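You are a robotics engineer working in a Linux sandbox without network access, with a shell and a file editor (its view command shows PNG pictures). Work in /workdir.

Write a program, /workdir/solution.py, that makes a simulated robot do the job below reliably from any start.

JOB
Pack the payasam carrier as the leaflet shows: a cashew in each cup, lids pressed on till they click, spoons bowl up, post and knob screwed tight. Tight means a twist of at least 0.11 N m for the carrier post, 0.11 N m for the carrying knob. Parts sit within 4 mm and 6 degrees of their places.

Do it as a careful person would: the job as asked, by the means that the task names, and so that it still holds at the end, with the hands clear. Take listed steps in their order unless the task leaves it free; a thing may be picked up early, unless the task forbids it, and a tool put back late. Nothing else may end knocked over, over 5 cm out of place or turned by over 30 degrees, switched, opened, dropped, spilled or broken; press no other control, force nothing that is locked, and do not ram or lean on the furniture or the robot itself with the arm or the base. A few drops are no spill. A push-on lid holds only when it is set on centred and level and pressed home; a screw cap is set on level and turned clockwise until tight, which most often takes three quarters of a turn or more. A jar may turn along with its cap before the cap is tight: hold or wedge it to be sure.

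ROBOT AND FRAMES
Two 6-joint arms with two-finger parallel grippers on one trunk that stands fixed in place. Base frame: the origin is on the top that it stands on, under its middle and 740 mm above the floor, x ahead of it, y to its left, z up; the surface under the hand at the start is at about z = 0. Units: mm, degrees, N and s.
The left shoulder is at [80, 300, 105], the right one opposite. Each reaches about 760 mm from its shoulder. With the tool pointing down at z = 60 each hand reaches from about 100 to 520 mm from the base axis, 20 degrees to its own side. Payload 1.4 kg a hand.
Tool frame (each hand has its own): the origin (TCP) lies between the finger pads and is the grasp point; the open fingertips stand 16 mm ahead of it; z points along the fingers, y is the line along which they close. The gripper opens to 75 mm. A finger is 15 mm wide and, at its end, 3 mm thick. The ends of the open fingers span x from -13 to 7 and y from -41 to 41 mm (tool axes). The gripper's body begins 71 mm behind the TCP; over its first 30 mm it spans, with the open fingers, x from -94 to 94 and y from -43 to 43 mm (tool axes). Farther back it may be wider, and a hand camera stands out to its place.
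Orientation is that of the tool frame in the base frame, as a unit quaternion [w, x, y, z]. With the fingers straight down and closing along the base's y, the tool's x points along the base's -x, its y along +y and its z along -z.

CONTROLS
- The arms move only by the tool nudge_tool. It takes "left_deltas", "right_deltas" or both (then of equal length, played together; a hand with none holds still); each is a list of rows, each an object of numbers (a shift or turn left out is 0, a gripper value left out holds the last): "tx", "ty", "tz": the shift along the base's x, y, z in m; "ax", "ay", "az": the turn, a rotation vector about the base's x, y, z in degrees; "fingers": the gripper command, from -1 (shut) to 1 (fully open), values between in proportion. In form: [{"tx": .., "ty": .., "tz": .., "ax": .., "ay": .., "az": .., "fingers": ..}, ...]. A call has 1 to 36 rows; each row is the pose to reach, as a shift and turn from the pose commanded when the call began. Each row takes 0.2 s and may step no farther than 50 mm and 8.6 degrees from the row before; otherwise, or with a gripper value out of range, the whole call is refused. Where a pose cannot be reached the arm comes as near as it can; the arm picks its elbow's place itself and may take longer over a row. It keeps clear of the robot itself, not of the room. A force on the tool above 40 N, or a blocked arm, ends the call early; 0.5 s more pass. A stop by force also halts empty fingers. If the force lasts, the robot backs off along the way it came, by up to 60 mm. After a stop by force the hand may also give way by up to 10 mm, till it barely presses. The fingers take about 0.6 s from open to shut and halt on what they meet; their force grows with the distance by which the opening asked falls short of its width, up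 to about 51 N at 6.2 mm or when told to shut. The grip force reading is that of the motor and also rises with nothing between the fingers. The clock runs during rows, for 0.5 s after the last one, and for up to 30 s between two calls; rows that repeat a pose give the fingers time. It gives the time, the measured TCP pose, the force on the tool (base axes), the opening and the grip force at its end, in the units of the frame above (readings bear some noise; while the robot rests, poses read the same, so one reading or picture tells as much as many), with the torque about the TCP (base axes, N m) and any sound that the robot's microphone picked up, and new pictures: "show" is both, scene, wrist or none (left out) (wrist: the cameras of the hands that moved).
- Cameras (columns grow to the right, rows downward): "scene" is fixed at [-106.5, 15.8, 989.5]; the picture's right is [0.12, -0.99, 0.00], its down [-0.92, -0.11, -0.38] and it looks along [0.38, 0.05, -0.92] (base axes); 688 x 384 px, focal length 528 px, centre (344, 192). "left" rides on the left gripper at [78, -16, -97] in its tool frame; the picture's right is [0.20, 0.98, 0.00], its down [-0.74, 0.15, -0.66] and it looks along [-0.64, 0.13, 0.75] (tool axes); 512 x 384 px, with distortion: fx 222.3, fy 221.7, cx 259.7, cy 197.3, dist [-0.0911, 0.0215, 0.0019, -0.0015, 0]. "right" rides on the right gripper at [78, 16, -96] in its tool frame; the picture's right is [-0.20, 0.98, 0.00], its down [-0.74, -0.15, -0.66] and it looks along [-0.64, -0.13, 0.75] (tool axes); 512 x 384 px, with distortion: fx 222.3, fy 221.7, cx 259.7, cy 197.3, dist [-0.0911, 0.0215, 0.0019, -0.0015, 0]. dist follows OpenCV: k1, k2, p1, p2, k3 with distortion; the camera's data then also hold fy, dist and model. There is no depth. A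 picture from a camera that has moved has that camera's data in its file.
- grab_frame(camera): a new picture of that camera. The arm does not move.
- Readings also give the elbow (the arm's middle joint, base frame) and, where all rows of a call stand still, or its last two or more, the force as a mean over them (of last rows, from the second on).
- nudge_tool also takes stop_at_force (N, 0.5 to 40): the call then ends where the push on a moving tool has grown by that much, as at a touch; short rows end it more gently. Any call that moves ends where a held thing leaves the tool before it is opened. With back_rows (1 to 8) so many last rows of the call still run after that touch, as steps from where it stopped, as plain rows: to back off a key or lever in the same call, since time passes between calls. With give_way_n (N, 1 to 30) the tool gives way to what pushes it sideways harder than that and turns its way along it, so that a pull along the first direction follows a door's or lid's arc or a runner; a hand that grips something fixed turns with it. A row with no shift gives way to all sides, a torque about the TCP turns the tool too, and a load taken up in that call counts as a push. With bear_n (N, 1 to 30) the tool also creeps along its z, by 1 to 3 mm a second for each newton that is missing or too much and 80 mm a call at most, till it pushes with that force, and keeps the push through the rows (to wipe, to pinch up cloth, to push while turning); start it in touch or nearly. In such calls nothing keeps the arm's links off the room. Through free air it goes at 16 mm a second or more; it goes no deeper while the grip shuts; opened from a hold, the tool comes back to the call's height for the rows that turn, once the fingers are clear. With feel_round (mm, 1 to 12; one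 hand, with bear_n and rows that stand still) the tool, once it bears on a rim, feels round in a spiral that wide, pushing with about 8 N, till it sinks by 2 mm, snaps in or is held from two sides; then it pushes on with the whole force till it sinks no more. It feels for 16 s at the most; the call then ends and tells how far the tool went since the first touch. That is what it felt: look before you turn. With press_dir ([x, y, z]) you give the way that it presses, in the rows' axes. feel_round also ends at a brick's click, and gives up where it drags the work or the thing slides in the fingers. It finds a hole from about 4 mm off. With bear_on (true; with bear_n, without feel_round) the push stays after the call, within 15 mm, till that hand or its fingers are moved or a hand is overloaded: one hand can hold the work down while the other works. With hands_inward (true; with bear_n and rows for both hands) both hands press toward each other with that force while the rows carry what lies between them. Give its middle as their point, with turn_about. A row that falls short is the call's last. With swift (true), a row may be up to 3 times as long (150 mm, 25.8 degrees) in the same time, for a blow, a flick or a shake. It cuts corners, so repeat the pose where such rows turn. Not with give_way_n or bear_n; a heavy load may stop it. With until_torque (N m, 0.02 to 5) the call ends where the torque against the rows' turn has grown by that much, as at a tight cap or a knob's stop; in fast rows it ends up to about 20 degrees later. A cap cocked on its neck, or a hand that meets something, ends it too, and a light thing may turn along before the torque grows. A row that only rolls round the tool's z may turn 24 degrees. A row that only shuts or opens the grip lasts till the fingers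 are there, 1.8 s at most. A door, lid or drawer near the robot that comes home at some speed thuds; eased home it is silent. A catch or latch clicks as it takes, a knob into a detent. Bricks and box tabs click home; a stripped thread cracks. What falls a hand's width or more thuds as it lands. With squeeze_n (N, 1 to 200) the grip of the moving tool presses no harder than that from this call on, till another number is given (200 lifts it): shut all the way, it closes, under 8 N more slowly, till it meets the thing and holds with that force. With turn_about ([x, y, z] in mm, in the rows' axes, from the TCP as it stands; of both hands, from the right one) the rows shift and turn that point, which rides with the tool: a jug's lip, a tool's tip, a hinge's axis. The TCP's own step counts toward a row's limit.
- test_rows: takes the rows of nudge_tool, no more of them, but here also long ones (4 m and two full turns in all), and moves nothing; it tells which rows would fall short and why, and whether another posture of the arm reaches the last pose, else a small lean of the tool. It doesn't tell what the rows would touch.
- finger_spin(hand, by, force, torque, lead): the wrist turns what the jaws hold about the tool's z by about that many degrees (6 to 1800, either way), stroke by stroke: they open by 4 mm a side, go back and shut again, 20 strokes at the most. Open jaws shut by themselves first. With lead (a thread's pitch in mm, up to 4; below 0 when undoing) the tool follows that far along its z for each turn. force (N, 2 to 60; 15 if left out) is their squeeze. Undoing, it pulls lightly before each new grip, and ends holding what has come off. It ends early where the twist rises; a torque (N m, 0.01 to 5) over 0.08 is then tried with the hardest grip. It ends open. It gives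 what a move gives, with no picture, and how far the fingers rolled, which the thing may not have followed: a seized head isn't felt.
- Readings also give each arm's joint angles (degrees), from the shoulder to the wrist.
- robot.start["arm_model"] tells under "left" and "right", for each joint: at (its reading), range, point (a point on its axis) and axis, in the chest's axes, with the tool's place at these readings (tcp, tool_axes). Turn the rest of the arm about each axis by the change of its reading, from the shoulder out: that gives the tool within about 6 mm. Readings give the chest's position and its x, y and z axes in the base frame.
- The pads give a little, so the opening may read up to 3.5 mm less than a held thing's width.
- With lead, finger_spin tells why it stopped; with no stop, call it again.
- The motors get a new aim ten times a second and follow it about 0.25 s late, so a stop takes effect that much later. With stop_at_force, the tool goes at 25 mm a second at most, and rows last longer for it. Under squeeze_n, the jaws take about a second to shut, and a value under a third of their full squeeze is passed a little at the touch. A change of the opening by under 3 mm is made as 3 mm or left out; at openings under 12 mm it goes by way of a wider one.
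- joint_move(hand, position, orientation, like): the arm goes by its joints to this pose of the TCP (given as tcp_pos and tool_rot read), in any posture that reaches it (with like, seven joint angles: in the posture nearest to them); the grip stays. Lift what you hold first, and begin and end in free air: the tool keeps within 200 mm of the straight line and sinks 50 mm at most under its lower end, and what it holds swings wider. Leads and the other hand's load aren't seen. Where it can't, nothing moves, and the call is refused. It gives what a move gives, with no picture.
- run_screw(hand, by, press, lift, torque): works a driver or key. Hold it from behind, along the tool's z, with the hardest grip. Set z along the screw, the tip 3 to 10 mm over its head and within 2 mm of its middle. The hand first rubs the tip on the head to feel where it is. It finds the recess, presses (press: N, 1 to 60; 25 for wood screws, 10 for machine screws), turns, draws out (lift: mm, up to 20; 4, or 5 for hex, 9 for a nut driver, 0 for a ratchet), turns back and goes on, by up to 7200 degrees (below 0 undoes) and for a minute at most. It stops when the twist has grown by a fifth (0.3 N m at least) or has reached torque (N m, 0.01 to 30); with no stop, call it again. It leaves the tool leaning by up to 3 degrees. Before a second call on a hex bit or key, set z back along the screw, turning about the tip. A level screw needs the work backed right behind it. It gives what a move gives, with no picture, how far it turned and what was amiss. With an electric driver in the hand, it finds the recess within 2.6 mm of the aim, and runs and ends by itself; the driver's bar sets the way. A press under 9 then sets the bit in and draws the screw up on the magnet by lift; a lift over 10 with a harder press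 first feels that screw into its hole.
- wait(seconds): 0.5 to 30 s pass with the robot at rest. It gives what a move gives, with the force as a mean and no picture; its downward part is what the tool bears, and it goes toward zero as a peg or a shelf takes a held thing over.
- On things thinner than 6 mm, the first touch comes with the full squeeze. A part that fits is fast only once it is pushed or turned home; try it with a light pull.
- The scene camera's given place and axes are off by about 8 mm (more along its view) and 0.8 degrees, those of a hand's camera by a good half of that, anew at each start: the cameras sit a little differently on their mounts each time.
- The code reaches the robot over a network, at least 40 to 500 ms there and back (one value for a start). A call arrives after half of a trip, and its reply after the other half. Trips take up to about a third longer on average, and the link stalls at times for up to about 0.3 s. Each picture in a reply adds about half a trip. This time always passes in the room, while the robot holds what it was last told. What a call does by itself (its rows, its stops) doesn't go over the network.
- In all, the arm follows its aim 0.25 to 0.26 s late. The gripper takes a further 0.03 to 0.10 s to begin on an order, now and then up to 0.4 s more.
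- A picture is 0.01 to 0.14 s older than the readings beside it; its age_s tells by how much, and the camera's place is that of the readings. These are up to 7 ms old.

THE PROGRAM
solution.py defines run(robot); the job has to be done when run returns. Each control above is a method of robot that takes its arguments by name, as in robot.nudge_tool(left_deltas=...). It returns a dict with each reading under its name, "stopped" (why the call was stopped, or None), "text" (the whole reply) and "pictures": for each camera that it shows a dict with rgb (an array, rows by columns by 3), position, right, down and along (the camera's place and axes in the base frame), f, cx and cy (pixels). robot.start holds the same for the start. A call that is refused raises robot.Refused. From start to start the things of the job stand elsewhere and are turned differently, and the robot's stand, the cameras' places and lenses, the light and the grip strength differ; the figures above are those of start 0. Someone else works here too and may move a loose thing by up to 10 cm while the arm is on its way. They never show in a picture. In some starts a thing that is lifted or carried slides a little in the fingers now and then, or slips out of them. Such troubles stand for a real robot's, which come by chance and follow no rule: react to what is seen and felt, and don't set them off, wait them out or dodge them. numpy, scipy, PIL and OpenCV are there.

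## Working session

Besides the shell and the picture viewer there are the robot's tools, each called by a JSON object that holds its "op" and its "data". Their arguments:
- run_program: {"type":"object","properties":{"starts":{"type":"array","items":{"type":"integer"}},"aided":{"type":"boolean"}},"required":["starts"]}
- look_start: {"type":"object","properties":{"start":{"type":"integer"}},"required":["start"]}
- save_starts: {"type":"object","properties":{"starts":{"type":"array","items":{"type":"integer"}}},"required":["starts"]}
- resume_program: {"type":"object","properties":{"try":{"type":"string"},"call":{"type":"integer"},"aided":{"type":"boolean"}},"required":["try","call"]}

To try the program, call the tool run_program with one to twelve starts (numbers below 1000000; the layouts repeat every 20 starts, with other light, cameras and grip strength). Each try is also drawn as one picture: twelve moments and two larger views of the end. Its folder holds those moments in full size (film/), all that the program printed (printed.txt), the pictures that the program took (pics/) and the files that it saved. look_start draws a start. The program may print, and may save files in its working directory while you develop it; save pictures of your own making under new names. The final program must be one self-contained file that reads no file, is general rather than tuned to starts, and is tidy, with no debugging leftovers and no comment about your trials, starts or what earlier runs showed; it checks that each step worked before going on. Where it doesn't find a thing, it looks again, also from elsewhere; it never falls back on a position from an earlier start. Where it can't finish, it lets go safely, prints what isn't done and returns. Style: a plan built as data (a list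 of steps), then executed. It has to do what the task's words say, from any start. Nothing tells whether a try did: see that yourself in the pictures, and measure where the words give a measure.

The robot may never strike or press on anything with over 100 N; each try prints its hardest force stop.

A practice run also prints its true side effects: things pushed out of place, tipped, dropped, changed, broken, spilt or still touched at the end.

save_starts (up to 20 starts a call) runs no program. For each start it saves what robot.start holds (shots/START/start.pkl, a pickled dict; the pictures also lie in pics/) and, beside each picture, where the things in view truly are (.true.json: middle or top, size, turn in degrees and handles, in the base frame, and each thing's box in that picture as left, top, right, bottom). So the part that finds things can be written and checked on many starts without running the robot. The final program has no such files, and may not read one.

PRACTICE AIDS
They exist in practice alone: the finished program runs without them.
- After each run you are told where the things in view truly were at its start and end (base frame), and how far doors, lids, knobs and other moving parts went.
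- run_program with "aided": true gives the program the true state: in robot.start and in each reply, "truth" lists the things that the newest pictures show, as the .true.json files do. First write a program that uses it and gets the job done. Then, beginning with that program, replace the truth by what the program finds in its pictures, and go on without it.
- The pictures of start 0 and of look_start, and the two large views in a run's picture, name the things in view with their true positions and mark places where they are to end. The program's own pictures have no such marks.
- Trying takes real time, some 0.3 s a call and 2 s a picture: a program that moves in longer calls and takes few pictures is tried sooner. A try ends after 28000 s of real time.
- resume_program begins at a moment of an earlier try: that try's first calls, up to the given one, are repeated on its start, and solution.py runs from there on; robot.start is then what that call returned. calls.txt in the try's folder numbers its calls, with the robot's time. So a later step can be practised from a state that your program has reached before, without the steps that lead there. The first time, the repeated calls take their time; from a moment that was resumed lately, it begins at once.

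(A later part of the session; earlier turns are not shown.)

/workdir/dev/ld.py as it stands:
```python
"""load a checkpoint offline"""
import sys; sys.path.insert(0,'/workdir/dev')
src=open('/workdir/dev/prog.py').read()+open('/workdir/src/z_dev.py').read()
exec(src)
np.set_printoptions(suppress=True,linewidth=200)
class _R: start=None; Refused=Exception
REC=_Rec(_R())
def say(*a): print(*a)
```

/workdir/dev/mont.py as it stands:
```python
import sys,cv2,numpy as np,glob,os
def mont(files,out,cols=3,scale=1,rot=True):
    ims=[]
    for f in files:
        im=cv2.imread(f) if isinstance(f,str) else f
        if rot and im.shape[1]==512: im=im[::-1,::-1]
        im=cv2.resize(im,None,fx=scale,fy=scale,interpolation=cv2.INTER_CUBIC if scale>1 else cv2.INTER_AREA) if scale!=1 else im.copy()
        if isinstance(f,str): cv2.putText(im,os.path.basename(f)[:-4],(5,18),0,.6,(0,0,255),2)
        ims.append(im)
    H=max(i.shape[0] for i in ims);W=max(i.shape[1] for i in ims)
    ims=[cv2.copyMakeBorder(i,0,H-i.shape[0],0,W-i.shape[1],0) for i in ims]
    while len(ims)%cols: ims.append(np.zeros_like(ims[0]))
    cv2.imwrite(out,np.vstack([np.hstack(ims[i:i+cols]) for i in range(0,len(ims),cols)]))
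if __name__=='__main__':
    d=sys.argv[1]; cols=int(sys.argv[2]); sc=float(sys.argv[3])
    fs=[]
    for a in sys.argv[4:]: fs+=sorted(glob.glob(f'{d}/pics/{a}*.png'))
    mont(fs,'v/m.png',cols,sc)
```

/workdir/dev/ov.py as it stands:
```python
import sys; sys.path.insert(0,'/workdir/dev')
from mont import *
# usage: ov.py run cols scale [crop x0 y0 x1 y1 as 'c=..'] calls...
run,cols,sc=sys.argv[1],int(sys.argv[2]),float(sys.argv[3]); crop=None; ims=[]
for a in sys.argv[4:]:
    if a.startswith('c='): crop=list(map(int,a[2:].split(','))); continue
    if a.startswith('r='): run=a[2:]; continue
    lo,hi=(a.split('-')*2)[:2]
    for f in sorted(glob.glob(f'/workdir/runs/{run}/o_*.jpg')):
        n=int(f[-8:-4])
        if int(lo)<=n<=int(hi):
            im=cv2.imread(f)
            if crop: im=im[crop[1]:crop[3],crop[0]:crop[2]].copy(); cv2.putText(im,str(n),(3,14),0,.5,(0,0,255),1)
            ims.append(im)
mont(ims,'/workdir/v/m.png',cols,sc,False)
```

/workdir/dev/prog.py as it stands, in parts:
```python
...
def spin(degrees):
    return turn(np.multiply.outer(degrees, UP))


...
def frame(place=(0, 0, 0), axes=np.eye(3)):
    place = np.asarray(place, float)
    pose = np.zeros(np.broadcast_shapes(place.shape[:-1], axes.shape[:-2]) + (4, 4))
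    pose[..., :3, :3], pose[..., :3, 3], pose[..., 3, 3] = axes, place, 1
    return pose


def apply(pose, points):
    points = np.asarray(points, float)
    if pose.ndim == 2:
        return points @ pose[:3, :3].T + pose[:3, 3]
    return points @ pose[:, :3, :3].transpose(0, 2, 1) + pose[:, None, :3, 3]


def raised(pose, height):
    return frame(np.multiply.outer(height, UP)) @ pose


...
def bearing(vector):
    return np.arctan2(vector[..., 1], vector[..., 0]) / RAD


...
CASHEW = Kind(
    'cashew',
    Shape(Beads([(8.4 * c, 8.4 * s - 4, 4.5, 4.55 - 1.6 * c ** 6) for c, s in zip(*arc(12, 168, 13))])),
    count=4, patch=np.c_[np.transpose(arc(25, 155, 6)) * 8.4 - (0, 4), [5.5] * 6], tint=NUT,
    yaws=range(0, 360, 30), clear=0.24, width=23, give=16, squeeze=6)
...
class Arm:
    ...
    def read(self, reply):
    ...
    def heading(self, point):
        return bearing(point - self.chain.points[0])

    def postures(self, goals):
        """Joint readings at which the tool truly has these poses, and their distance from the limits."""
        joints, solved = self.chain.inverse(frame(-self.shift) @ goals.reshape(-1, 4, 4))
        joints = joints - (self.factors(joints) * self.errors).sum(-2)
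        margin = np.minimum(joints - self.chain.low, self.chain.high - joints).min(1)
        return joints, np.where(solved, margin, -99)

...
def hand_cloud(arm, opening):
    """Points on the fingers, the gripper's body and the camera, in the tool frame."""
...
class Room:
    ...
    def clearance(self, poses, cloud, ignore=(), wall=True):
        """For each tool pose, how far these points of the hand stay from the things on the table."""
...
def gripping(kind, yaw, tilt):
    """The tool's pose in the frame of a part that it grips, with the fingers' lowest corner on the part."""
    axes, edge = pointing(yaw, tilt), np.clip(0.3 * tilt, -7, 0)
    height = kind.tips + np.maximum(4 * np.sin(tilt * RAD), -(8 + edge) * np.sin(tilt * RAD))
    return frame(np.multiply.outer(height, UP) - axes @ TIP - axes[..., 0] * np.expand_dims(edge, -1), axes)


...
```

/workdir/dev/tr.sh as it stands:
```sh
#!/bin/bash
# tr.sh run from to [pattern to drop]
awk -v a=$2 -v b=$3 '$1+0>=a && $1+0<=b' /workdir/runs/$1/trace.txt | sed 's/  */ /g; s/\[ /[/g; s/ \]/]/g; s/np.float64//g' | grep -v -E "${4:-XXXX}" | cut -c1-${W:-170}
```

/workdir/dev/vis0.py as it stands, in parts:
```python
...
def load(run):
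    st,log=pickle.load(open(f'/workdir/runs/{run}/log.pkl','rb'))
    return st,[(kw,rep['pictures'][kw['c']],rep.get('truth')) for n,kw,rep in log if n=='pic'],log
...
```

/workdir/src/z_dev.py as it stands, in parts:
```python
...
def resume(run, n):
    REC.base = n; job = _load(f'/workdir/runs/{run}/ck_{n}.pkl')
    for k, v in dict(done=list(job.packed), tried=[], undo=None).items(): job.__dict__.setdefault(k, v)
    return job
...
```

```bash
cd /workdir && W=200 dev/tr.sh 029_start16 410 562 'so far' | head -150
```

```text
410 STEP 7 cashew in cup 3
410 ROUTE cashew [377. 193. 4.] [231. 65. 52.] 5.3 left 30.0 -3 350.0 [-4. 0. 0.] direct
412 look l [0.8 -1.2 1.3] carrier:0.55/0.1 cashew:0.32/1.0
413 settle 0 [-0.4 -0.1 -0.5] -> [-0.4 -0.1 -0.5] [-0.3 0. -0.4]
414 look l [0.9 -0.2 0.7] carrier:0.49/0.1 cashew:0.35/1.0
414 settle 0 [0.5 -0.3 0.3] -> [0.5 -0.3 0.3] [-0.3 -0.2 -0.4]
419 look l [1.2 -0.2 1.] carrier:0.46/0.1 cashew:0.48/0.4>[1.2 1. 0.6 -2.9 3.7 -5.1] ERR[-1. 1. -3.] 0/4
419 width 13.8
421 look l [-0.3 0.5 -1.2] carrier:0.48/0.4 cashew:0.27/0.5>[0.7 -0.1 0.6 -0.6 0.2 0.4] cashew:0.10/0.5 ERR[0. 1. -2.] 1/4
422 look l [0. -0.1 -0.1] carrier:0.47/0.4 cashew:0.39/0.4 cashew:0.13/0.5 ERR[0. 1. -2.] 1/4
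426 settle 3 [-3.1 1.1 0.8] -> [0.6 -0.7 0.8] [-0.8 -0. 0.2]
427 look l [0.4 -0.4 0.] carrier:0.48/0.4 cashew:0.45/0.4>[-1.5 0.2 -1.3 -0.7 -6. -1.1] ERR[-0. 1. -0.] 0/3
428 settle 1 [1.5 -1.5 3.8] -> [-0.5 0.6 0.1] [-0.3 0.1 0.1]
429 first [-2.2 -0.6 -1.5] 2.2 [0.3 1.3 1.]
430 look l [0.3 0.1 0.1] carrier:0.45/0.4 cashew:0.27/0.2>[-0.2 -0.1 0.5 0.7 1. 0.7] ERR[-0. 1. -1.] 0/1
430 seen [-1.6 -0.5 -1.7] 1.2
434 look l [0.2 -0.1 -0.2] carrier:0.47/0.4 cup:0.24/0.7 cashew:0.23/0.8 cashew:0.08/0.6
434 placed [-0.5 -0.3 -0.9] 0.0 0.23
436 look l [0.2 0.7 0.] carrier:0.36/0.5 cashew:0.32/1.0>[-1.9 -2.4 -0.8 -0.2 -0.2 -13.1]
436 placed [-2.4 -2.7 -1.7] 0.4 0.32
436 TRUE cashew [-3.5 1.3] 52.0 tilt 0 yaw 36
436 CKPT after 7 True
436 STEP 8 cashew in cup 4
436 ROUTE cashew [143. 360. -0.] [234. -15. 52.] 22.3 left -25.0 95 270.0 [-0. -0. 0.] direct
437 ! left hand out of reach, approached as far as the arm can: row 26 (row 26: the arm would meet the robot's body; short by 7.0 mm and 6.0 degrees) []
438 look l [1.7 0.9 0.5] cashew:0.46/1.0
440 settle 1 [-0.4 0.2 3.7] -> [-1.1 -0.2 0.2] [0.2 -0. 0.1]
441 look l [0. -0.1 0.3] cashew:0.35/1.0>[-1.6 0.4 -0.1 -0. -0. 6.1]
443 ! left hand out of reach, approached as far as the arm can: row 1 (row 1: the arm would meet the robot's body; short by 3.0 mm and 1.0 degrees) []
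445 ! left hand out of reach, approached as far as the arm can: row 1 (row 1: the arm would meet the robot's body; short by 3.0 mm and 0.0 degrees) []
450 settle 8 [0.5 0.1 3.8] -> [0.2 -0.1 3.2] [0.2 -0.3 -0.2]
451 look l [0. -0.1 0.3]
452 ! left hand out of reach, approached as far as the arm can: row 1 (row 1: the arm would meet the robot's body; short by 4.0 mm and 1.0 degrees) []
453 TROUBLE something is in the left hand's way
456 ROUTE cashew [141. 360. -0.] [234. -15. 52.] 27.0 left -20.0 91 280.0 [-0. -0. 0.] direct
458 look l [0.1 0.1 0.2] cashew:0.40/1.0
460 settle 1 [1.8 1.8 1.9] -> [0.1 -0.7 -0.1] [-0.3 -0.1 -0.1]
461 look l [0.1 -0.2 0.3] cashew:0.44/1.0
464 ! left hand out of reach, approached as far as the arm can: row 1 (row 1: the arm would meet the robot's body; short by 3.0 mm and 0.0 degrees) []
464 TROUBLE something is in the left hand's way
467 ROUTE cashew [141. 361. -0.] [234. -15. 52.] 29.3 left 10.0 121 0.0 [-0. -0. 0.] direct
468 ! left hand out of reach, approached as far as the arm can: row 3 (row 3: the arm would meet the robot's body; short by 3.0 mm and 8.0 degrees) []
469 look l [-0. 0.1 0.2] cashew:0.42/1.0
470 ! left hand out of reach, approached as far as the arm can: row 1 (row 1: the arm would meet the robot's body; short by 3.0 mm and 3.0 degrees) []
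472 TROUBLE something is in the left hand's way
475 ROUTE cashew [141. 361. -0.] [234. -15. 52.] 30.6 left 25.0 -49 0.0 [-0. -0. 0.] direct
476 ! left hand out of reach, approached as far as the arm can: row 1 (row 1: the arm would meet the robot's body; short by 5.0 mm and 5.0 degrees) []
477 look l [0.2 0.3 0.1] cashew:0.41/1.0
478 ! left hand out of reach, approached as far as the arm can: row 2 (row 2: the arm would meet the robot's body; short by 5.0 mm and 6.0 degrees) []
480 TROUBLE something is in the left hand's way
488 ROUTE cashew [141. 360. -0.] [234. -15. 52.] 34.5 left -5.0 81 30.0 [-4. -0. 0.] direct
490 look l [-0.4 -0.6 0.2] cashew:0.44/1.0
491 ! left hand out of reach, approached as far as the arm can: row 2 (row 2: the arm would meet the robot's body; short by 4.0 mm and 0.0 degrees) []
492 settle 1 [-0.6 1.5 3.8] -> [-1.2 -0.3 -0.1] [-0.2 0.6 -0.1]
493 look l [-0.2 -0.3 0.2] cashew:0.49/1.0
494 settle 1 [-1.5 -0.7 0.2] -> [-0.5 -0.1 -0.7] [0.2 0.2 -0.5]
495 ! left hand out of reach, approached as far as the arm can: row 3 (row 3: the arm would meet the robot's body; short by 6.0 mm and 0.0 degrees) []
498 TROUBLE the cashew slipped out of the fingers
502 LOST cashew [142. 363. 0.]
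504 look l [0.4 -1.2 0.] carrier:0.62/0.0
506 look l [0. 0. 0.]
508 look l [0. 0. 0.]
508 NOTICED cashew [136. 356. 0.] 0.25 0.41
508 ROUTE cashew [136. 356. 0.] [234. -15. 52.] 39.2 left -30.0 100 270.0 [-8. -0. 0.] direct
509 ! left hand out of reach, approached as far as the arm can: row 11 (row 11: the arm would meet the robot's body; short by 8.0 mm and 5.0 degrees) []
510 look l [0.4 0. 0.2] cashew:0.41/1.0>[-1.9 -0.3 -0. -0. 0. -1.]
511 ! left hand out of reach, approached as far as the arm can: row 6 (row 6: the arm would meet the robot's body; short by 10.0 mm and 2.0 degrees) []
514 TROUBLE something is in the left hand's way
517 ROUTE cashew [134. 356. -0.] [234. -15. 52.] 44.9 left -30.0 99 270.0 [-4. -0. 0.] direct
518 ! left hand out of reach, approached as far as the arm can: row 1 (row 1: the arm would meet the robot's body; short by 5.0 mm and 1.0 degrees) []
519 look l [-0.2 -0.1 0.2] cashew:0.45/1.0
520 ! left hand out of reach, approached as far as the arm can: row 5 (row 5: the arm would meet the robot's body; short by 8.0 mm and 1.0 degrees) []
523 TROUBLE something is in the left hand's way
526 ROUTE cashew [134. 356. -0.] [234. -15. 52.] 46.3 left 0.0 -51 0.0 [-0. -0. 0.] direct
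527 ! left hand out of reach, approached as far as the arm can: row 2 (row 2: the arm would meet the robot's body; short by 2.0 mm and 3.0 degrees) []
528 look l [-0.2 -0.1 0.1] cashew:0.43/1.0>[0.2 -0. -0. -0. -0. 1.1]
529 ! left hand out of reach, approached as far as the arm can: row 3 (row 3: the arm would meet the robot's body; short by 4.0 mm and 5.0 degrees) []
531 TROUBLE something is in the left hand's way
539 ROUTE cashew [135. 355. -0.] [234. -15. 52.] 47.9 left 0.0 140 0.0 [-0. -0. 0.] direct
540 ! left hand out of reach, approached as far as the arm can: row 14 (row 14: the arm would meet the robot's body; short by 12.0 mm and 1.0 degrees) []
541 look l [-0.4 -0.8 -0.2] cashew:0.43/1.0
542 ! left hand out of reach, approached as far as the arm can: row 2 (row 2: the arm would meet the robot's body; short by 12.0 mm and 1.0 degrees) []
544 TROUBLE something is in the left hand's way
547 ROUTE cashew [135. 356. -0.] [234. -15. 52.] 50.0 left -10.0 80 300.0 [-0. -0. 0.] direct
549 look l [-0.2 -0.6 0.1] cashew:0.48/1.0
551 settle 1 [1.7 0.3 2.7] -> [0.4 -0.4 -0.3] [-0. -0.2 -0.1]
552 look l [-0. -0.4 0.3] cashew:0.47/1.0
553 ! left hand out of reach, approached as far as the arm can: row 2 (row 2: the arm would meet the robot's body; short by 4.0 mm and 0.0 degrees) []
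555 TROUBLE something is in the left hand's way
555 CKPT after 8 False
```

```bash
cd /workdir && cat dev/x8.py dev/t24.py; cat runs/028_start16/printed.txt | cut -c1-200 | head -70; ls runs/028_start16 | head
```

```text
def experiment(robot):
    job = resume('027_start16', 505); room = job.room; out = []
    def test(arm, tool, opening, tag):
        joints, margin = arm.postures(np.array([raised(tool, 60), tool]))
        if margin.min() < 1.5: return
        poses = arm.chain.forward(np.vstack([arm.joints + arm.lag, joints]))[0]
        tw = between(poses[0], poses[1:]) * [.001, .001, .001, 1, 1, 1]
        rows = [dict(zip(('tx', 'ty', 'tz', 'ax', 'ay', 'az'), map(float, t)), fingers=2 * opening / 75 - 1) for t in tw]
        try: text = robot._r.test_rows(**{arm.name + '_deltas': rows})['text']
        except robot.Refused as e: text = 'REFUSED ' + str(e)
        out.append((tag, joints[1], poses[2], text, room.other(arm).joints))
    L, R = job.arms
    job.park(R)
    room.travel(L, frame((200, 330, 130), pointing(15, 0)), 30)
    for place in ([144, 359, 0], [130, 359, 0], [143, 217, 0], [168, 280, 4], [200, 329, 4]):
        place = np.array(place, float); h = L.heading(place)
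        for y in range(-100, 101, 20):
            for t in range(-40, 21, 10):
                test(L, frame(place) @ gripping(CASHEW, h + y + 0., t + 0.), 30, ('L', tuple(place), y, t))
    for k, (park, yaw) in enumerate((((210, 400, 180), 20), ((80, 520, 200), 85))):
        room.travel(L, frame(park, pointing(yaw, 12)), 75)
        room.travel(R, frame((220, 80, 150), pointing(60, 25)), 30)
        for place in ([143, 217, 0], [168, 280, 4], [200, 240, 4]):
            place = np.array(place, float); h = R.heading(place)
            for y in range(-60, 61, 20):
                for t in range(15, 46, 10):
                    test(R, frame(place) @ gripping(CASHEW, h + y + 0., t + 0.), 30, ('R%d' % k, tuple(place), y, t))
    _pk.dump(out, open('guard.pkl', 'wb')); print(len(out))
exec(open('/workdir/dev/ld.py').read())
job=resume('027_start16',505); room=job.room; arm=job.arms[0]
print(arm.chain.points.round(), arm.chain.axes.round(1))
for place in ([144,359,0],[143,217,0],[168,280,4]):
    place=np.array(place,float); h=arm.heading(place); print(place,'heading',round(h),'floor',room.floor(place))
    tl=np.arange(-50,46,10.); print('      '+''.join(f'{t:13.0f}' for t in tl))
    for y in range(-120,121,20):
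        tools=frame(place)@gripping(CASHEW,h+y+0*tl,tl); m=[arm.postures(raised(tools,z))[1] for z in (0,35)]
        cl=hand_cloud(arm,37); d=norm((apply(tools,cl)-arm.chain.points[0])[...,:2],axis=2).min(1)
        c=room.clearance(tools,cl,[b for b in room.bodies if b.kind is CASHEW])
        print(f'{y:5d} ',''.join(f'{min(a,b):5.0f}/{e:3.0f}/{k:3.0f}' if min(a,b)>0 else ' '*12+'.' for a,b,e,k in zip(*m,d,c)))
444
real 74 cpu 3
calls.txt
film
film.png
guard.pkl
log.pkl
pics
printed.txt
solution.py
```

```bash
cd /workdir && python3 dev/ov.py 029_start16 3 0.7 438 441 451 490 493 508 && echo ok
```

```text
ok
```

View /workdir/v/m.png

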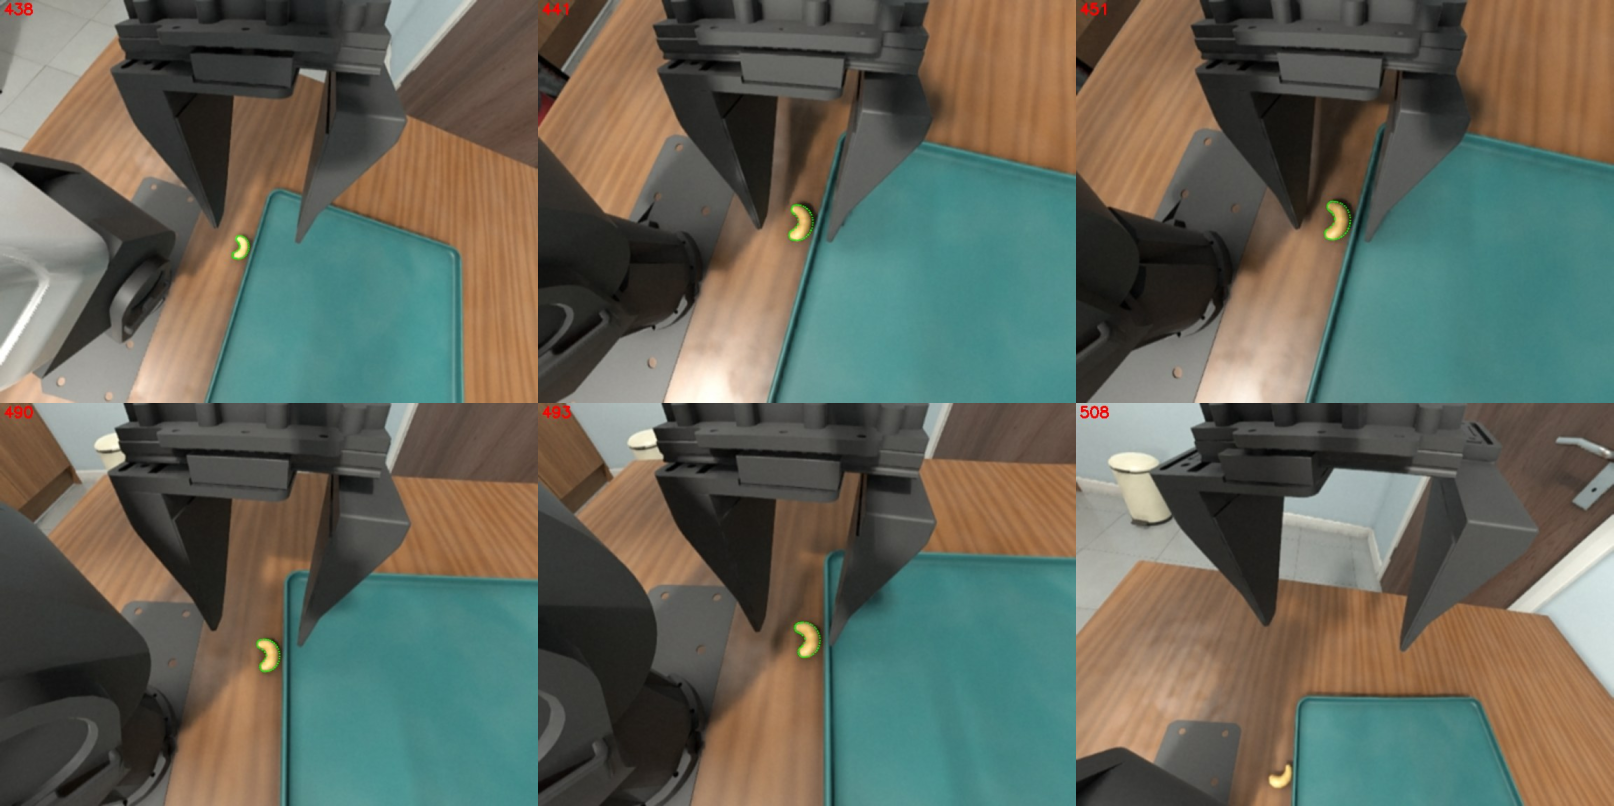

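```bash
cd /workdir && export OMP_NUM_THREADS=1 && cat > dev/t27.py <<'E'
exec(open('/workdir/dev/ld.py').read())
import pickle,re
G=pickle.load(open('runs/028_start16/guard.pkl','rb'))
job=resume('029_start16',436); room=job.room; arm=job.arms[0]
print([(p[:3,3].round(),round(bearing(p[:3,0])),h) for p,h in room.trays])
for place in ([144,359,0],[130,359,0]):
  place=np.array(place,float); h=arm.heading(place); print(place,'heading',round(h))
  tl=np.arange(-40,21,10.); print('      '+''.join(f'{t:20.0f}' for t in tl))
  for y in range(-100,101,20):
    s=''
    for t in tl:
        g=[g for g in G if g[0]==('L',tuple(place),y,t)]
        tool=frame(place)@gripping(CASHEW,h+y+0.,t+0.); m=arm.postures(tool)[1][0]
        cl=hand_cloud(arm,30); d=norm((apply(tool,cl)-arm.chain.points[0])[...,:2],axis=1).min()
        c=room.clearance(tool,cl,[b for b in room.bodies if b.kind is CASHEW])[0]
        if not g: s+=' '*19+'.'; continue
        tx=g[0][3]; r=re.findall(r'row 2.*?short by ([\d.]+) mm',tx)
        s+=f'{m:6.0f}/{d:3.0f}/{c:3.0f} {("X"+r[0][:-2]) if r else "ok":>5}'
    print(f'{y:5d} ',s)
print(G[5][3]); print(G[30][3])
E
python3 dev/t27.py
```

```text
[(array([276., 287.,   0.]), 90, array([145., 118.])), (array([ 265., -241.,    0.]), 86, array([143.37931824, 117.78736115]))]
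[144. 359.   0.] heading 35
                       -40                 -30                 -20                 -10                   0                  10                  20
 -100      26/ 62/ -3    ok    25/ 61/ -3    ok    23/ 61/ -4    ok    22/ 61/ -3   X43    21/ 61/ -3   X48    22/ 61/ -3   X45     6/ 61/ -3   X39
  -80      23/ 63/ -3    ok    25/ 63/ -3    ok    27/ 64/ -3    ok    25/ 61/ -2    ok    23/ 61/ -3   X42    22/ 61/ -3   X54    22/ 61/ -2   X59
  -60      20/ 63/ -2    ok    23/ 52/ -2    ok    26/ 51/ -2    ok    28/ 51/ -3    ok    25/ 51/ -1   X31    22/ 51/ -1   X60    20/ 49/ -0    ok
  -40      17/ 70/ -3    ok    21/ 49/ -3    ok    25/ 34/ -2   X29    28/ 28/  0   X45    26/ 28/ -1   X56    22/ 28/  0    ok    19/ 29/  2    ok
  -20                     .    20/ 58/ -1    ok    25/ 37/ -1   X30    28/ 19/ -2   X56    27/  4/ -3    ok    22/  6/ -1    ok    18/  9/  2    ok
    0                     .    20/ 65/ -2    ok    24/ 43/ -2   X28    28/ 26/ -2   X62    27/ 11/ -2    ok    22/  8/ -1    ok    18/  6/ -1    ok
   20                     .    20/ 65/ -4    ok    25/ 47/ -4    ok    28/ 35/ -3   X13    27/ 29/ -3   X31    22/ 29/ -3   X41    18/ 30/ -2   X47
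   40      17/ 85/ -3    ok    22/ 72/ -3    ok    25/ 63/ -3    ok    28/ 60/ -2    ok    26/ 60/ -2    ok    22/ 49/ -2   X36    19/ 39/ -2    ok
   60      20/ 83/ -3    ok    24/ 82/ -3    ok    26/ 72/ -3    ok    28/ 63/ -3    ok    25/ 56/ -3   X44    22/ 51/ -2   X61    21/ 49/ -2    ok
   80      24/ 78/ -3   X14    26/ 69/ -3    X9    27/ 64/ -3    ok    25/ 61/ -3   X41    23/ 61/ -2   X55    22/ 61/ -2   X61    22/ 61/ -2    ok
  100      26/ 62/ -2   X54    24/ 61/ -3   X42    22/ 61/ -3   X48    21/ 61/ -2   X52    21/ 61/ -2   X55    21/ 61/ -2   X56     8/ 61/ -2   X42
[130. 359.   0.] heading 40
                       -40                 -30                 -20                 -10                   0                  10                  20
 -100      25/ 52/ -3   X62    24/ 50/ -1    ok    22/ 50/  2   X61    21/ 50/  2    ok    20/ 50/  2    ok    20/ 50/  5    ok                   .
  -80      23/ 52/ -2    ok    25/ 53/ -2    ok    26/ 53/  2   X41    24/ 50/  1   X60    22/ 50/  2    ok    21/ 50/  6    ok    19/ 50/  8    ok
  -60      20/ 52/ -3    ok    23/ 42/ -2   X12    25/ 41/  2   X23    27/ 41/  4   X35    23/ 43/  3    ok    21/ 40/  6    ok    19/ 39/  9    ok
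  -40      18/ 60/  0    ok    22/ 38/  2   X20    25/ 23/  3   X40    27/ 22/  6   X53    25/ 22/  9    ok    21/ 21/ 11    ok    18/ 27/ 15    ok
  -20      16/ 72/ -2    ok    21/ 48/ -1   X14    24/ 27/  2   X51    28/ 11/  4    ok    25/ 10/  3    ok    21/  9/  6    ok    17/  7/  9    ok
    0                     .    20/ 54/ -2    X5    24/ 32/  2   X56    28/ 15/  2    ok    26/  6/  2    ok    21/  6/  6    ok    17/  7/  8    ok
   20      17/ 76/ -3    ok    21/ 54/ -2    ok    24/ 36/  2    X5    28/ 27/  1   X32    25/ 26/  2   X44    21/ 26/  5   X47    17/ 25/  6    ok
   40      18/ 74/ -0    ok    22/ 62/  2    ok    25/ 54/  3    ok    27/ 53/  5    X7    24/ 51/  5   X43    21/ 38/  6    ok    18/ 27/  7    ok
   60      21/ 72/  4   X22    23/ 71/  7   X21    26/ 61/  7   X21    26/ 52/  7   X56    23/ 45/  7    ok    21/ 40/  7    ok    20/ 39/  7    ok
   80      23/ 68/  4   X50    25/ 59/  7   X45    25/ 53/  7   X57    23/ 50/  8    ok    22/ 50/  8    ok    21/ 50/  7    ok    19/ 50/  6    ok
  100      25/ 52/  4    ok    23/ 50/  9    ok    21/ 50/  9    ok    20/ 50/ 11    ok    20/ 50/ 11    ok    19/ 50/  9    ok                   .
left hand would fall short: row 2 (row 2: the arm would meet the robot's body; short by 45.0 mm and 0.0 degrees; no clear posture reaches the last pose from here; it does with the tool turned by [-6.0, 14.0, -3.0] degrees about the base axes)
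left hand would fall short: row 2 (row 2: the arm would meet the robot's body; short by 56.0 mm and 0.0 degrees; no clear posture reaches the last pose from here; it does with the tool turned by [-29.0, -6.0, 6.0] degrees about the base axes)
```

```bash
cd /workdir && export OMP_NUM_THREADS=1 && cat > dev/t28.py <<'E'
exec(open('/workdir/dev/ld.py').read())
import pickle,re
G=[g for g in pickle.load(open('runs/028_start16/guard.pkl','rb')) if g[0][0]=='L']
job=resume('029_start16',436); room=job.room; arm=job.arms[0]
for place in ((144,359,0),(130,359,0),(143,217,0)):
  print(place)
  for y in range(-100,101,20):
    s=''
    for t in range(-40,21,10):
        g=[g for g in G if g[0]==('L',place,y,t)]
        if not g: s+='       .'; continue
        tx=g[0][3]; r=re.findall(r'\(row (\d).*?short by ([\d.]+) mm',tx)
        s+=f'{("r"+r[0][0]+":"+r[0][1][:-2]) if r else "ok" if "short" not in tx else "?":>8}'
    print(f'{y:5d} ',s)
print(set(re.sub(r'[-\d.]+','#',g[3]) for g in G))
cl=hand_cloud(arm,30)
for g in G:
    r=re.findall(r'\(row (\d).*?short by ([\d.]+) mm and ([\d.]+)',g[3])
    if r and r[0][0]=='2' and float(r[0][1])<55 and g[0][1][0]!=130:
        pose=raised(g[2],float(r[0][1])); P=apply(pose,cl)-arm.chain.points[0]*[1,1,0]
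        P=P@spin(g[1][0]*arm.chain.axes[0,2])
        d=norm(P[:,:2],axis=1); i=d.argmin()
        print(g[0][1][1],g[0][2:],r[0][1],'near',P[i].round(),round(d[i]),cl[i].round())
E
python3 dev/t28.py | cut -c1-400
```

```text
(144, 359, 0)
 -100        ok      ok      ok   r2:43   r2:48   r2:45   r2:39
  -80        ok      ok      ok      ok   r2:42   r2:54   r2:59
  -60        ok      ok      ok      ok   r2:31   r2:60    r1:8
  -40        ok      ok   r2:29   r2:45   r2:56   r1:25   r1:39
  -20         .      ok   r2:30   r2:56   r1:19   r1:33   r1:43
    0         .      ok   r2:28   r2:62   r1:20   r1:30   r1:39
   20         .      ok      ok   r2:13   r2:31   r2:41   r2:47
   40        ok      ok      ok      ok      ok   r2:36    r1:3
   60        ok      ok      ok      ok   r2:44   r2:61    r1:7
   80     r2:14    r2:9      ok   r2:41   r2:55   r2:61    r1:5
  100     r2:54   r2:42   r2:48   r2:52   r2:55   r2:56   r2:42
(130, 359, 0)
 -100     r2:62    r1:4   r2:61    r1:5    r1:8   r1:11       .
  -80        ok      ok   r2:41   r2:60    r1:9   r1:15   r1:19
  -60        ok   r2:12   r2:23   r2:35    r1:6   r1:13   r1:18
  -40        ok   r2:20   r2:40   r2:53   r1:13   r1:35   r1:45
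  -20        ok   r2:14   r2:51   r1:18   r1:37   r1:46   r1:53
    0         .    r2:5   r2:56   r1:18   r1:29   r1:37   r1:43
   20        ok      ok    r2:5   r2:32   r2:44   r2:47    r1:7
   40        ok      ok      ok    r2:7   r2:43    r1:8   r1:15
   60     r2:22   r2:21   r2:21   r2:56    r1:8   r1:15   r1:18
   80     r2:50   r2:45   r2:57    r1:7   r1:13   r1:17   r1:18
  100      r1:8    r1:8    r1:7   r1:10   r1:13   r1:13       .
(143, 217, 0)
 -100     r2:52   r2:43   r2:38   r2:30   r2:23   r2:10      ok
  -80      r2:6    r2:4      ok      ok      ok      ok      ok
  -60        ok      ok      ok      ok      ok      ok   r2:33
  -40        ok      ok      ok   r2:11    r2:5   r2:24   r2:40
  -20         .      ok      ok   r2:36   r1:16   r1:48   r1:63
    0         .      ok      ok   r2:42   r1:40   r1:64   r1:75
   20         .      ok      ok      ok   r2:21   r2:41   r1:58
   40        ok      ok      ok      ok      ok      ok      ok
   60        ok      ok      ok      ok      ok      ok   r2:36
   80        ok      ok      ok      ok      ok      ok      ok
  100        ok      ok      ok      ok      ok      ok    r2:6
{"left hand would fall short: row # (row #: the arm would meet the robot's body; short by # mm and # degrees; no clear posture reaches the last pose from here; it does with the tool turned by [#, #, #] degrees about the base axes)", "left hand would fall short: row # (row #: the arm would meet the robot's body; short by # mm and # degrees; another posture of the arm reaches the last pose)", "left 
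359.0 (-100, -10) 43.0 near [ 58.  26. 116.] 63 [-10. -40. -55.]
359.0 (-100, 0) 48.0 near [ 61.  14. 122.] 63 [-18. -40. -55.]
359.0 (-100, 10) 45.0 near [ 63.  -1. 123.] 63 [-26. -40. -55.]
359.0 (-100, 20) 39.0 near [ 59. -21. 139.] 63 [-46. -40. -68.]
359.0 (-80, 0) 42.0 near [ 57.  28. 129.] 64 [ 13. -40. -68.]
359.0 (-80, 10) 54.0 near [ 60.  17. 126.] 63 [  6. -40. -55.]
359.0 (-60, 0) 31.0 near [ 32.  44. 132.] 55 [ 60. -38. -82.]
359.0 (-40, -20) 29.0 near [ 36.  22. 161.] 42 [ 95. -38. -82.]
359.0 (-40, -10) 45.0 near [ 17.  28. 164.] 33 [ 95. -38. -82.]
359.0 (-20, -20) 30.0 near [ 43.  -7. 163.] 44 [ 95. -38. -82.]
359.0 (0, -20) 28.0 near [ 50.  -6. 160.] 50 [ 95.  -9. -82.]
359.0 (20, -10) 13.0 near [ 27. -22. 132.] 35 [ 95.   6. -82.]
359.0 (20, 0) 31.0 near [ 10. -25. 134.] 27 [ 95.   6. -82.]
359.0 (20, 10) 41.0 near [ 13. -25. 129.] 28 [ 78.   6. -82.]
359.0 (20, 20) 47.0 near [  3. -28. 119.] 29 [ 78.   6. -82.]
359.0 (40, 10) 36.0 near [ 48.   3. 119.] 49 [ 25.  40. -68.]
359.0 (60, 0) 44.0 near [ 53. -17. 132.] 56 [ 25.  40. -68.]
359.0 (80, -40) 14.0 near [ 77. -25. 102.] 81 [ 25.  40. -68.]
359.0 (80, -30) 9.0 near [ 66. -29. 101.] 72 [ 25.  40. -68.]
359.0 (80, -10) 41.0 near [ 50. -35. 133.] 61 [ 25.  40. -68.]
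359.0 (100, -40) 54.0 near [ 50. -38. 142.] 63 [ 25.  40. -68.]
359.0 (100, -30) 42.0 near [ 42. -43. 134.] 60 [ 25.  40. -68.]
359.0 (100, -20) 48.0 near [ 45. -41. 137.] 60 [ 13.  40. -68.]
359.0 (100, -10) 52.0 near [ 50. -34. 126.] 60 [ -2.  40. -55.]
359.0 (100, 20) 42.0 near [ 57.  19. 129.] 60 [-42.  40. -55.]
217.0 (-100, -40) 52.0 near [ 67.  47. 120.] 81 [  6. -40. -55.]
217.0 (-100, -30) 43.0 near [ 63.  48. 115.] 79 [  6. -40. -55.]
217.0 (-100, -20) 38.0 near [ 66.  42. 110.] 79 [ -2. -40. -55.]
217.0 (-100, -10) 30.0 near [ 74.  25. 101.] 78 [-18. -40. -55.]
217.0 (-100, 0) 23.0 near [77. 10. 97.] 77 [-26. -40. -55.]
217.0 (-100, 10) 10.0 near [77. -6. 90.] 77 [-34. -40. -55.]
217.0 (-80, -40) 6.0 near [ 58.  66. 152.] 88 [ 95. -38. -82.]
217.0 (-80, -30) 4.0 near [ 54.  67. 136.] 86 [ 78. -38. -82.]
217.0 (-60, 20) 33.0 near [ 65.  16. 108.] 67 [ 25. -40. -68.]
217.0 (-40, -10) 11.0 near [ 33.  35. 130.] 48 [ 95. -38. -82.]
217.0 (-40, 0) 5.0 near [ 19.  42. 107.] 46 [ 95. -38. -82.]
217.0 (-40, 10) 24.0 near [ 25.  37. 111.] 45 [ 78. -38. -82.]
217.0 (-40, 20) 40.0 near [ 33.  28. 116.] 43 [ 60. -38. -82.]
217.0 (-20, -10) 36.0 near [ 37.   2. 155.] 37 [ 95. -38. -82.]
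217.0 (0, -10) 42.0 near [ 45.  -2. 161.] 45 [ 95.  -9. -82.]
217.0 (20, 0) 21.0 near [ 26. -22. 124.] 34 [ 95.   6. -82.]
217.0 (20, 10) 41.0 near [ 12. -25. 127.] 28 [ 95.   6. -82.]
217.0 (60, 20) 36.0 near [ 59. -12. 112.] 60 [ 25.  40. -68.]
217.0 (100, 20) 6.0 near [74. 22. 93.] 77 [-42.  40. -55.]
280.0 (-100, -40) 38.0 near [ 59.  47. 132.] 76 [ 25. -40. -68.]
280.0 (-100, -30) 24.0 near [ 59.  44. 100.] 73 [  6. -40. -55.]
280.0 (-100, -20) 13.0 near [61. 39. 89.] 72 [ -2. -40. -55.]
280.0 (-100, 0) 21.0 near [69. 17. 99.] 71 [-18. -40. -55.]
280.0 (-100, 10) 23.0 near [ 70.  -7. 107.] 71 [-34. -40. -55.]
280.0 (-100, 20) 8.0 near [ 65. -29. 101.] 71 [-50. -40. -55.]
280.0 (-60, 10) 25.0 near [ 58.  20. 111.] 62 [ 25. -40. -68.]
280.0 (-60, 20) 52.0 near [ 57.  16. 131.] 59 [ 25. -40. -68.]
280.0 (-40, -10) 26.0 near [ 26.  32. 149.] 41 [ 95. -38. -82.]
280.0 (-40, 0) 40.0 near [ 26.  30. 146.] 40 [ 78. -38. -82.]
280.0 (-40, 10) 31.0 near [ 17.  35. 122.] 39 [ 78. -38. -82.]
280.0 (-40, 20) 50.0 near [ 25.  27. 130.] 37 [ 60. -38. -82.]
280.0 (-20, -20) 9.0 near [ 51.  -3. 146.] 51 [ 95. -38. -82.]
280.0 (-20, -10) 43.0 near [ 30.  -1. 166.] 30 [ 95. -38. -82.]
280.0 (0, -20) 6.0 near [ 59.  -4. 142.] 59 [ 95.  -9. -82.]
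280.0 (0, -10) 44.0 near [ 38.  -4. 167.] 38 [ 95.  -9. -82.]
280.0 (20, 0) 27.0 near [ 19. -24. 134.] 30 [ 95.   6. -82.]
280.0 (20, 10) 41.0 near [  5. -27. 131.] 28 [ 95.   6. -82.]
280.0 (20, 20) 51.0 near [ 11. -26. 127.] 28 [ 78.   6. -82.]
280.0 (40, 20) 41.0 near [ 46.   6. 121.] 46 [ 25.  40. -68.]
280.0 (60, 10) 27.0 near [ 55. -16. 114.] 58 [ 25.  40. -68.]
280.0 (80, 10) 36.0 near [ 66. -17. 113.] 68 [  6.  40. -55.]
280.0 (80, 20) 42.0 near [ 68.  -2. 119.] 68 [ -2.  40. -55.]
280.0 (100, -10) 18.0 near [ 59. -36.  96.] 69 [ -2.  40. -55.]
280.0 (100, 0) 28.0 near [ 67. -16. 106.] 69 [-18.  40. -55.]
280.0 (100, 10) 25.0 near [ 69.  -1. 108.] 69 [-26.  40. -55.]
329.0 (-20, 0) 36.0 near [ 45.   4. 142.] 45 [ 95. -38. -82.]
329.0 (0, 0) 39.0 near [ 52.  -5. 145.] 52 [ 95.  -9. -82.]
329.0 (20, 10) 4.0 near [ 38. -29.  94.] 48 [ 95.   6. -82.]
329.0 (20, 20) 36.0 near [ 29. -31. 106.] 42 [ 95.   6. -82.]
```

```bash
cd /workdir && export OMP_NUM_THREADS=1 && cat > dev/t29.py <<'E'
exec(open('/workdir/dev/ld.py').read())
import pickle,re
from scipy.optimize import least_squares
G=[g for g in pickle.load(open('runs/028_start16/guard.pkl','rb')) if g[0][0]=='L']
job=resume('029_start16',436); room=job.room; arm=job.arms[0]
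B=[];OK=[]
for g in G:
    r=re.findall(r'\(row (\d).*?short by ([\d.]+) mm and ([\d.]+)',g[3])
    if r and r[0][0]=='2' and 'body' in g[3]: B.append(raised(g[2],float(r[0][1])))
    if 'short' not in g[3]: OK+=[g[2],raised(g[2],30)]
B,OK=np.array(B),np.array(OK); print(len(B),len(OK))
cl=hand_cloud(arm,30)
def dist(p,T,mode):
    if mode==0: P=apply(T,cl); rad=0
    else: S=p[4:].reshape(-1,4); P=apply(T,S[:,:3]); rad=S[:,3]
    d=np.sqrt((P[...,0]-p[0])**2+(P[...,1]-p[1])**2+np.maximum(P[...,2]-p[2],0)**2)-rad
    return d.min(1)-p[3]
def res(p,mode): return np.r_[dist(p,B,mode),np.minimum(dist(p,OK,mode),0), 0.02*(p-p0)]
for mode,p0 in ((0,np.array([60,300,100,60.])),(1,np.array([60,300,100,50., 0,0,-60,45, 70,-16,-90,15])),(1,np.array([60,300,100,50., 0,25,-70,25, 0,-25,-70,25,-50,25,-70,25, -50,-25,-70,25, 70,-16,-90,15,0,0,-120,30,0,0,0,20]))):
    f=least_squares(res,p0,args=(mode,),loss='soft_l1'); r=dist(f.x,B,mode); print(f.x[:4].round(),f.x[4:].reshape(-1,4).round().tolist(),'rms',r.std().round(1),np.percentile(r,[0,5,50,95,100]).round(1),np.percentile(dist(f.x,OK,mode),[0,2,5]).round(1))
E
python3 dev/t29.py | cut -c1-400
```

```text
113 376
[ 57. 292.  31.  90.] [] rms 8.1 [-10.9  -6.6   3.5  18.9  37.8] [-21.8  -9.6  -5. ]
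[ 62. 288. 137.  51.] [[-3.0, -1.0, -0.0, 55.0], [91.0, -31.0, -90.0, 5.0]] rms 4.4 [-12.4  -7.6   0.3   8.2  16.8] [-6.7 -1.1 -0.2]
[ 57. 294.  95.  60.] [[1.0, 25.0, -40.0, 25.0], [10.0, -45.0, -46.0, 6.0], [-30.0, 25.0, -59.0, 29.0], [-32.0, -8.0, -63.0, 46.0], [91.0, -28.0, -53.0, -0.0], [0.0, 0.0, -120.0, 30.0], [-2.0, 0.0, 18.0, 39.0]] rms 4.3 [-9.1 -3.2  0.1 10.4 20.7] [-5.7 -0.4 -0.1]
```

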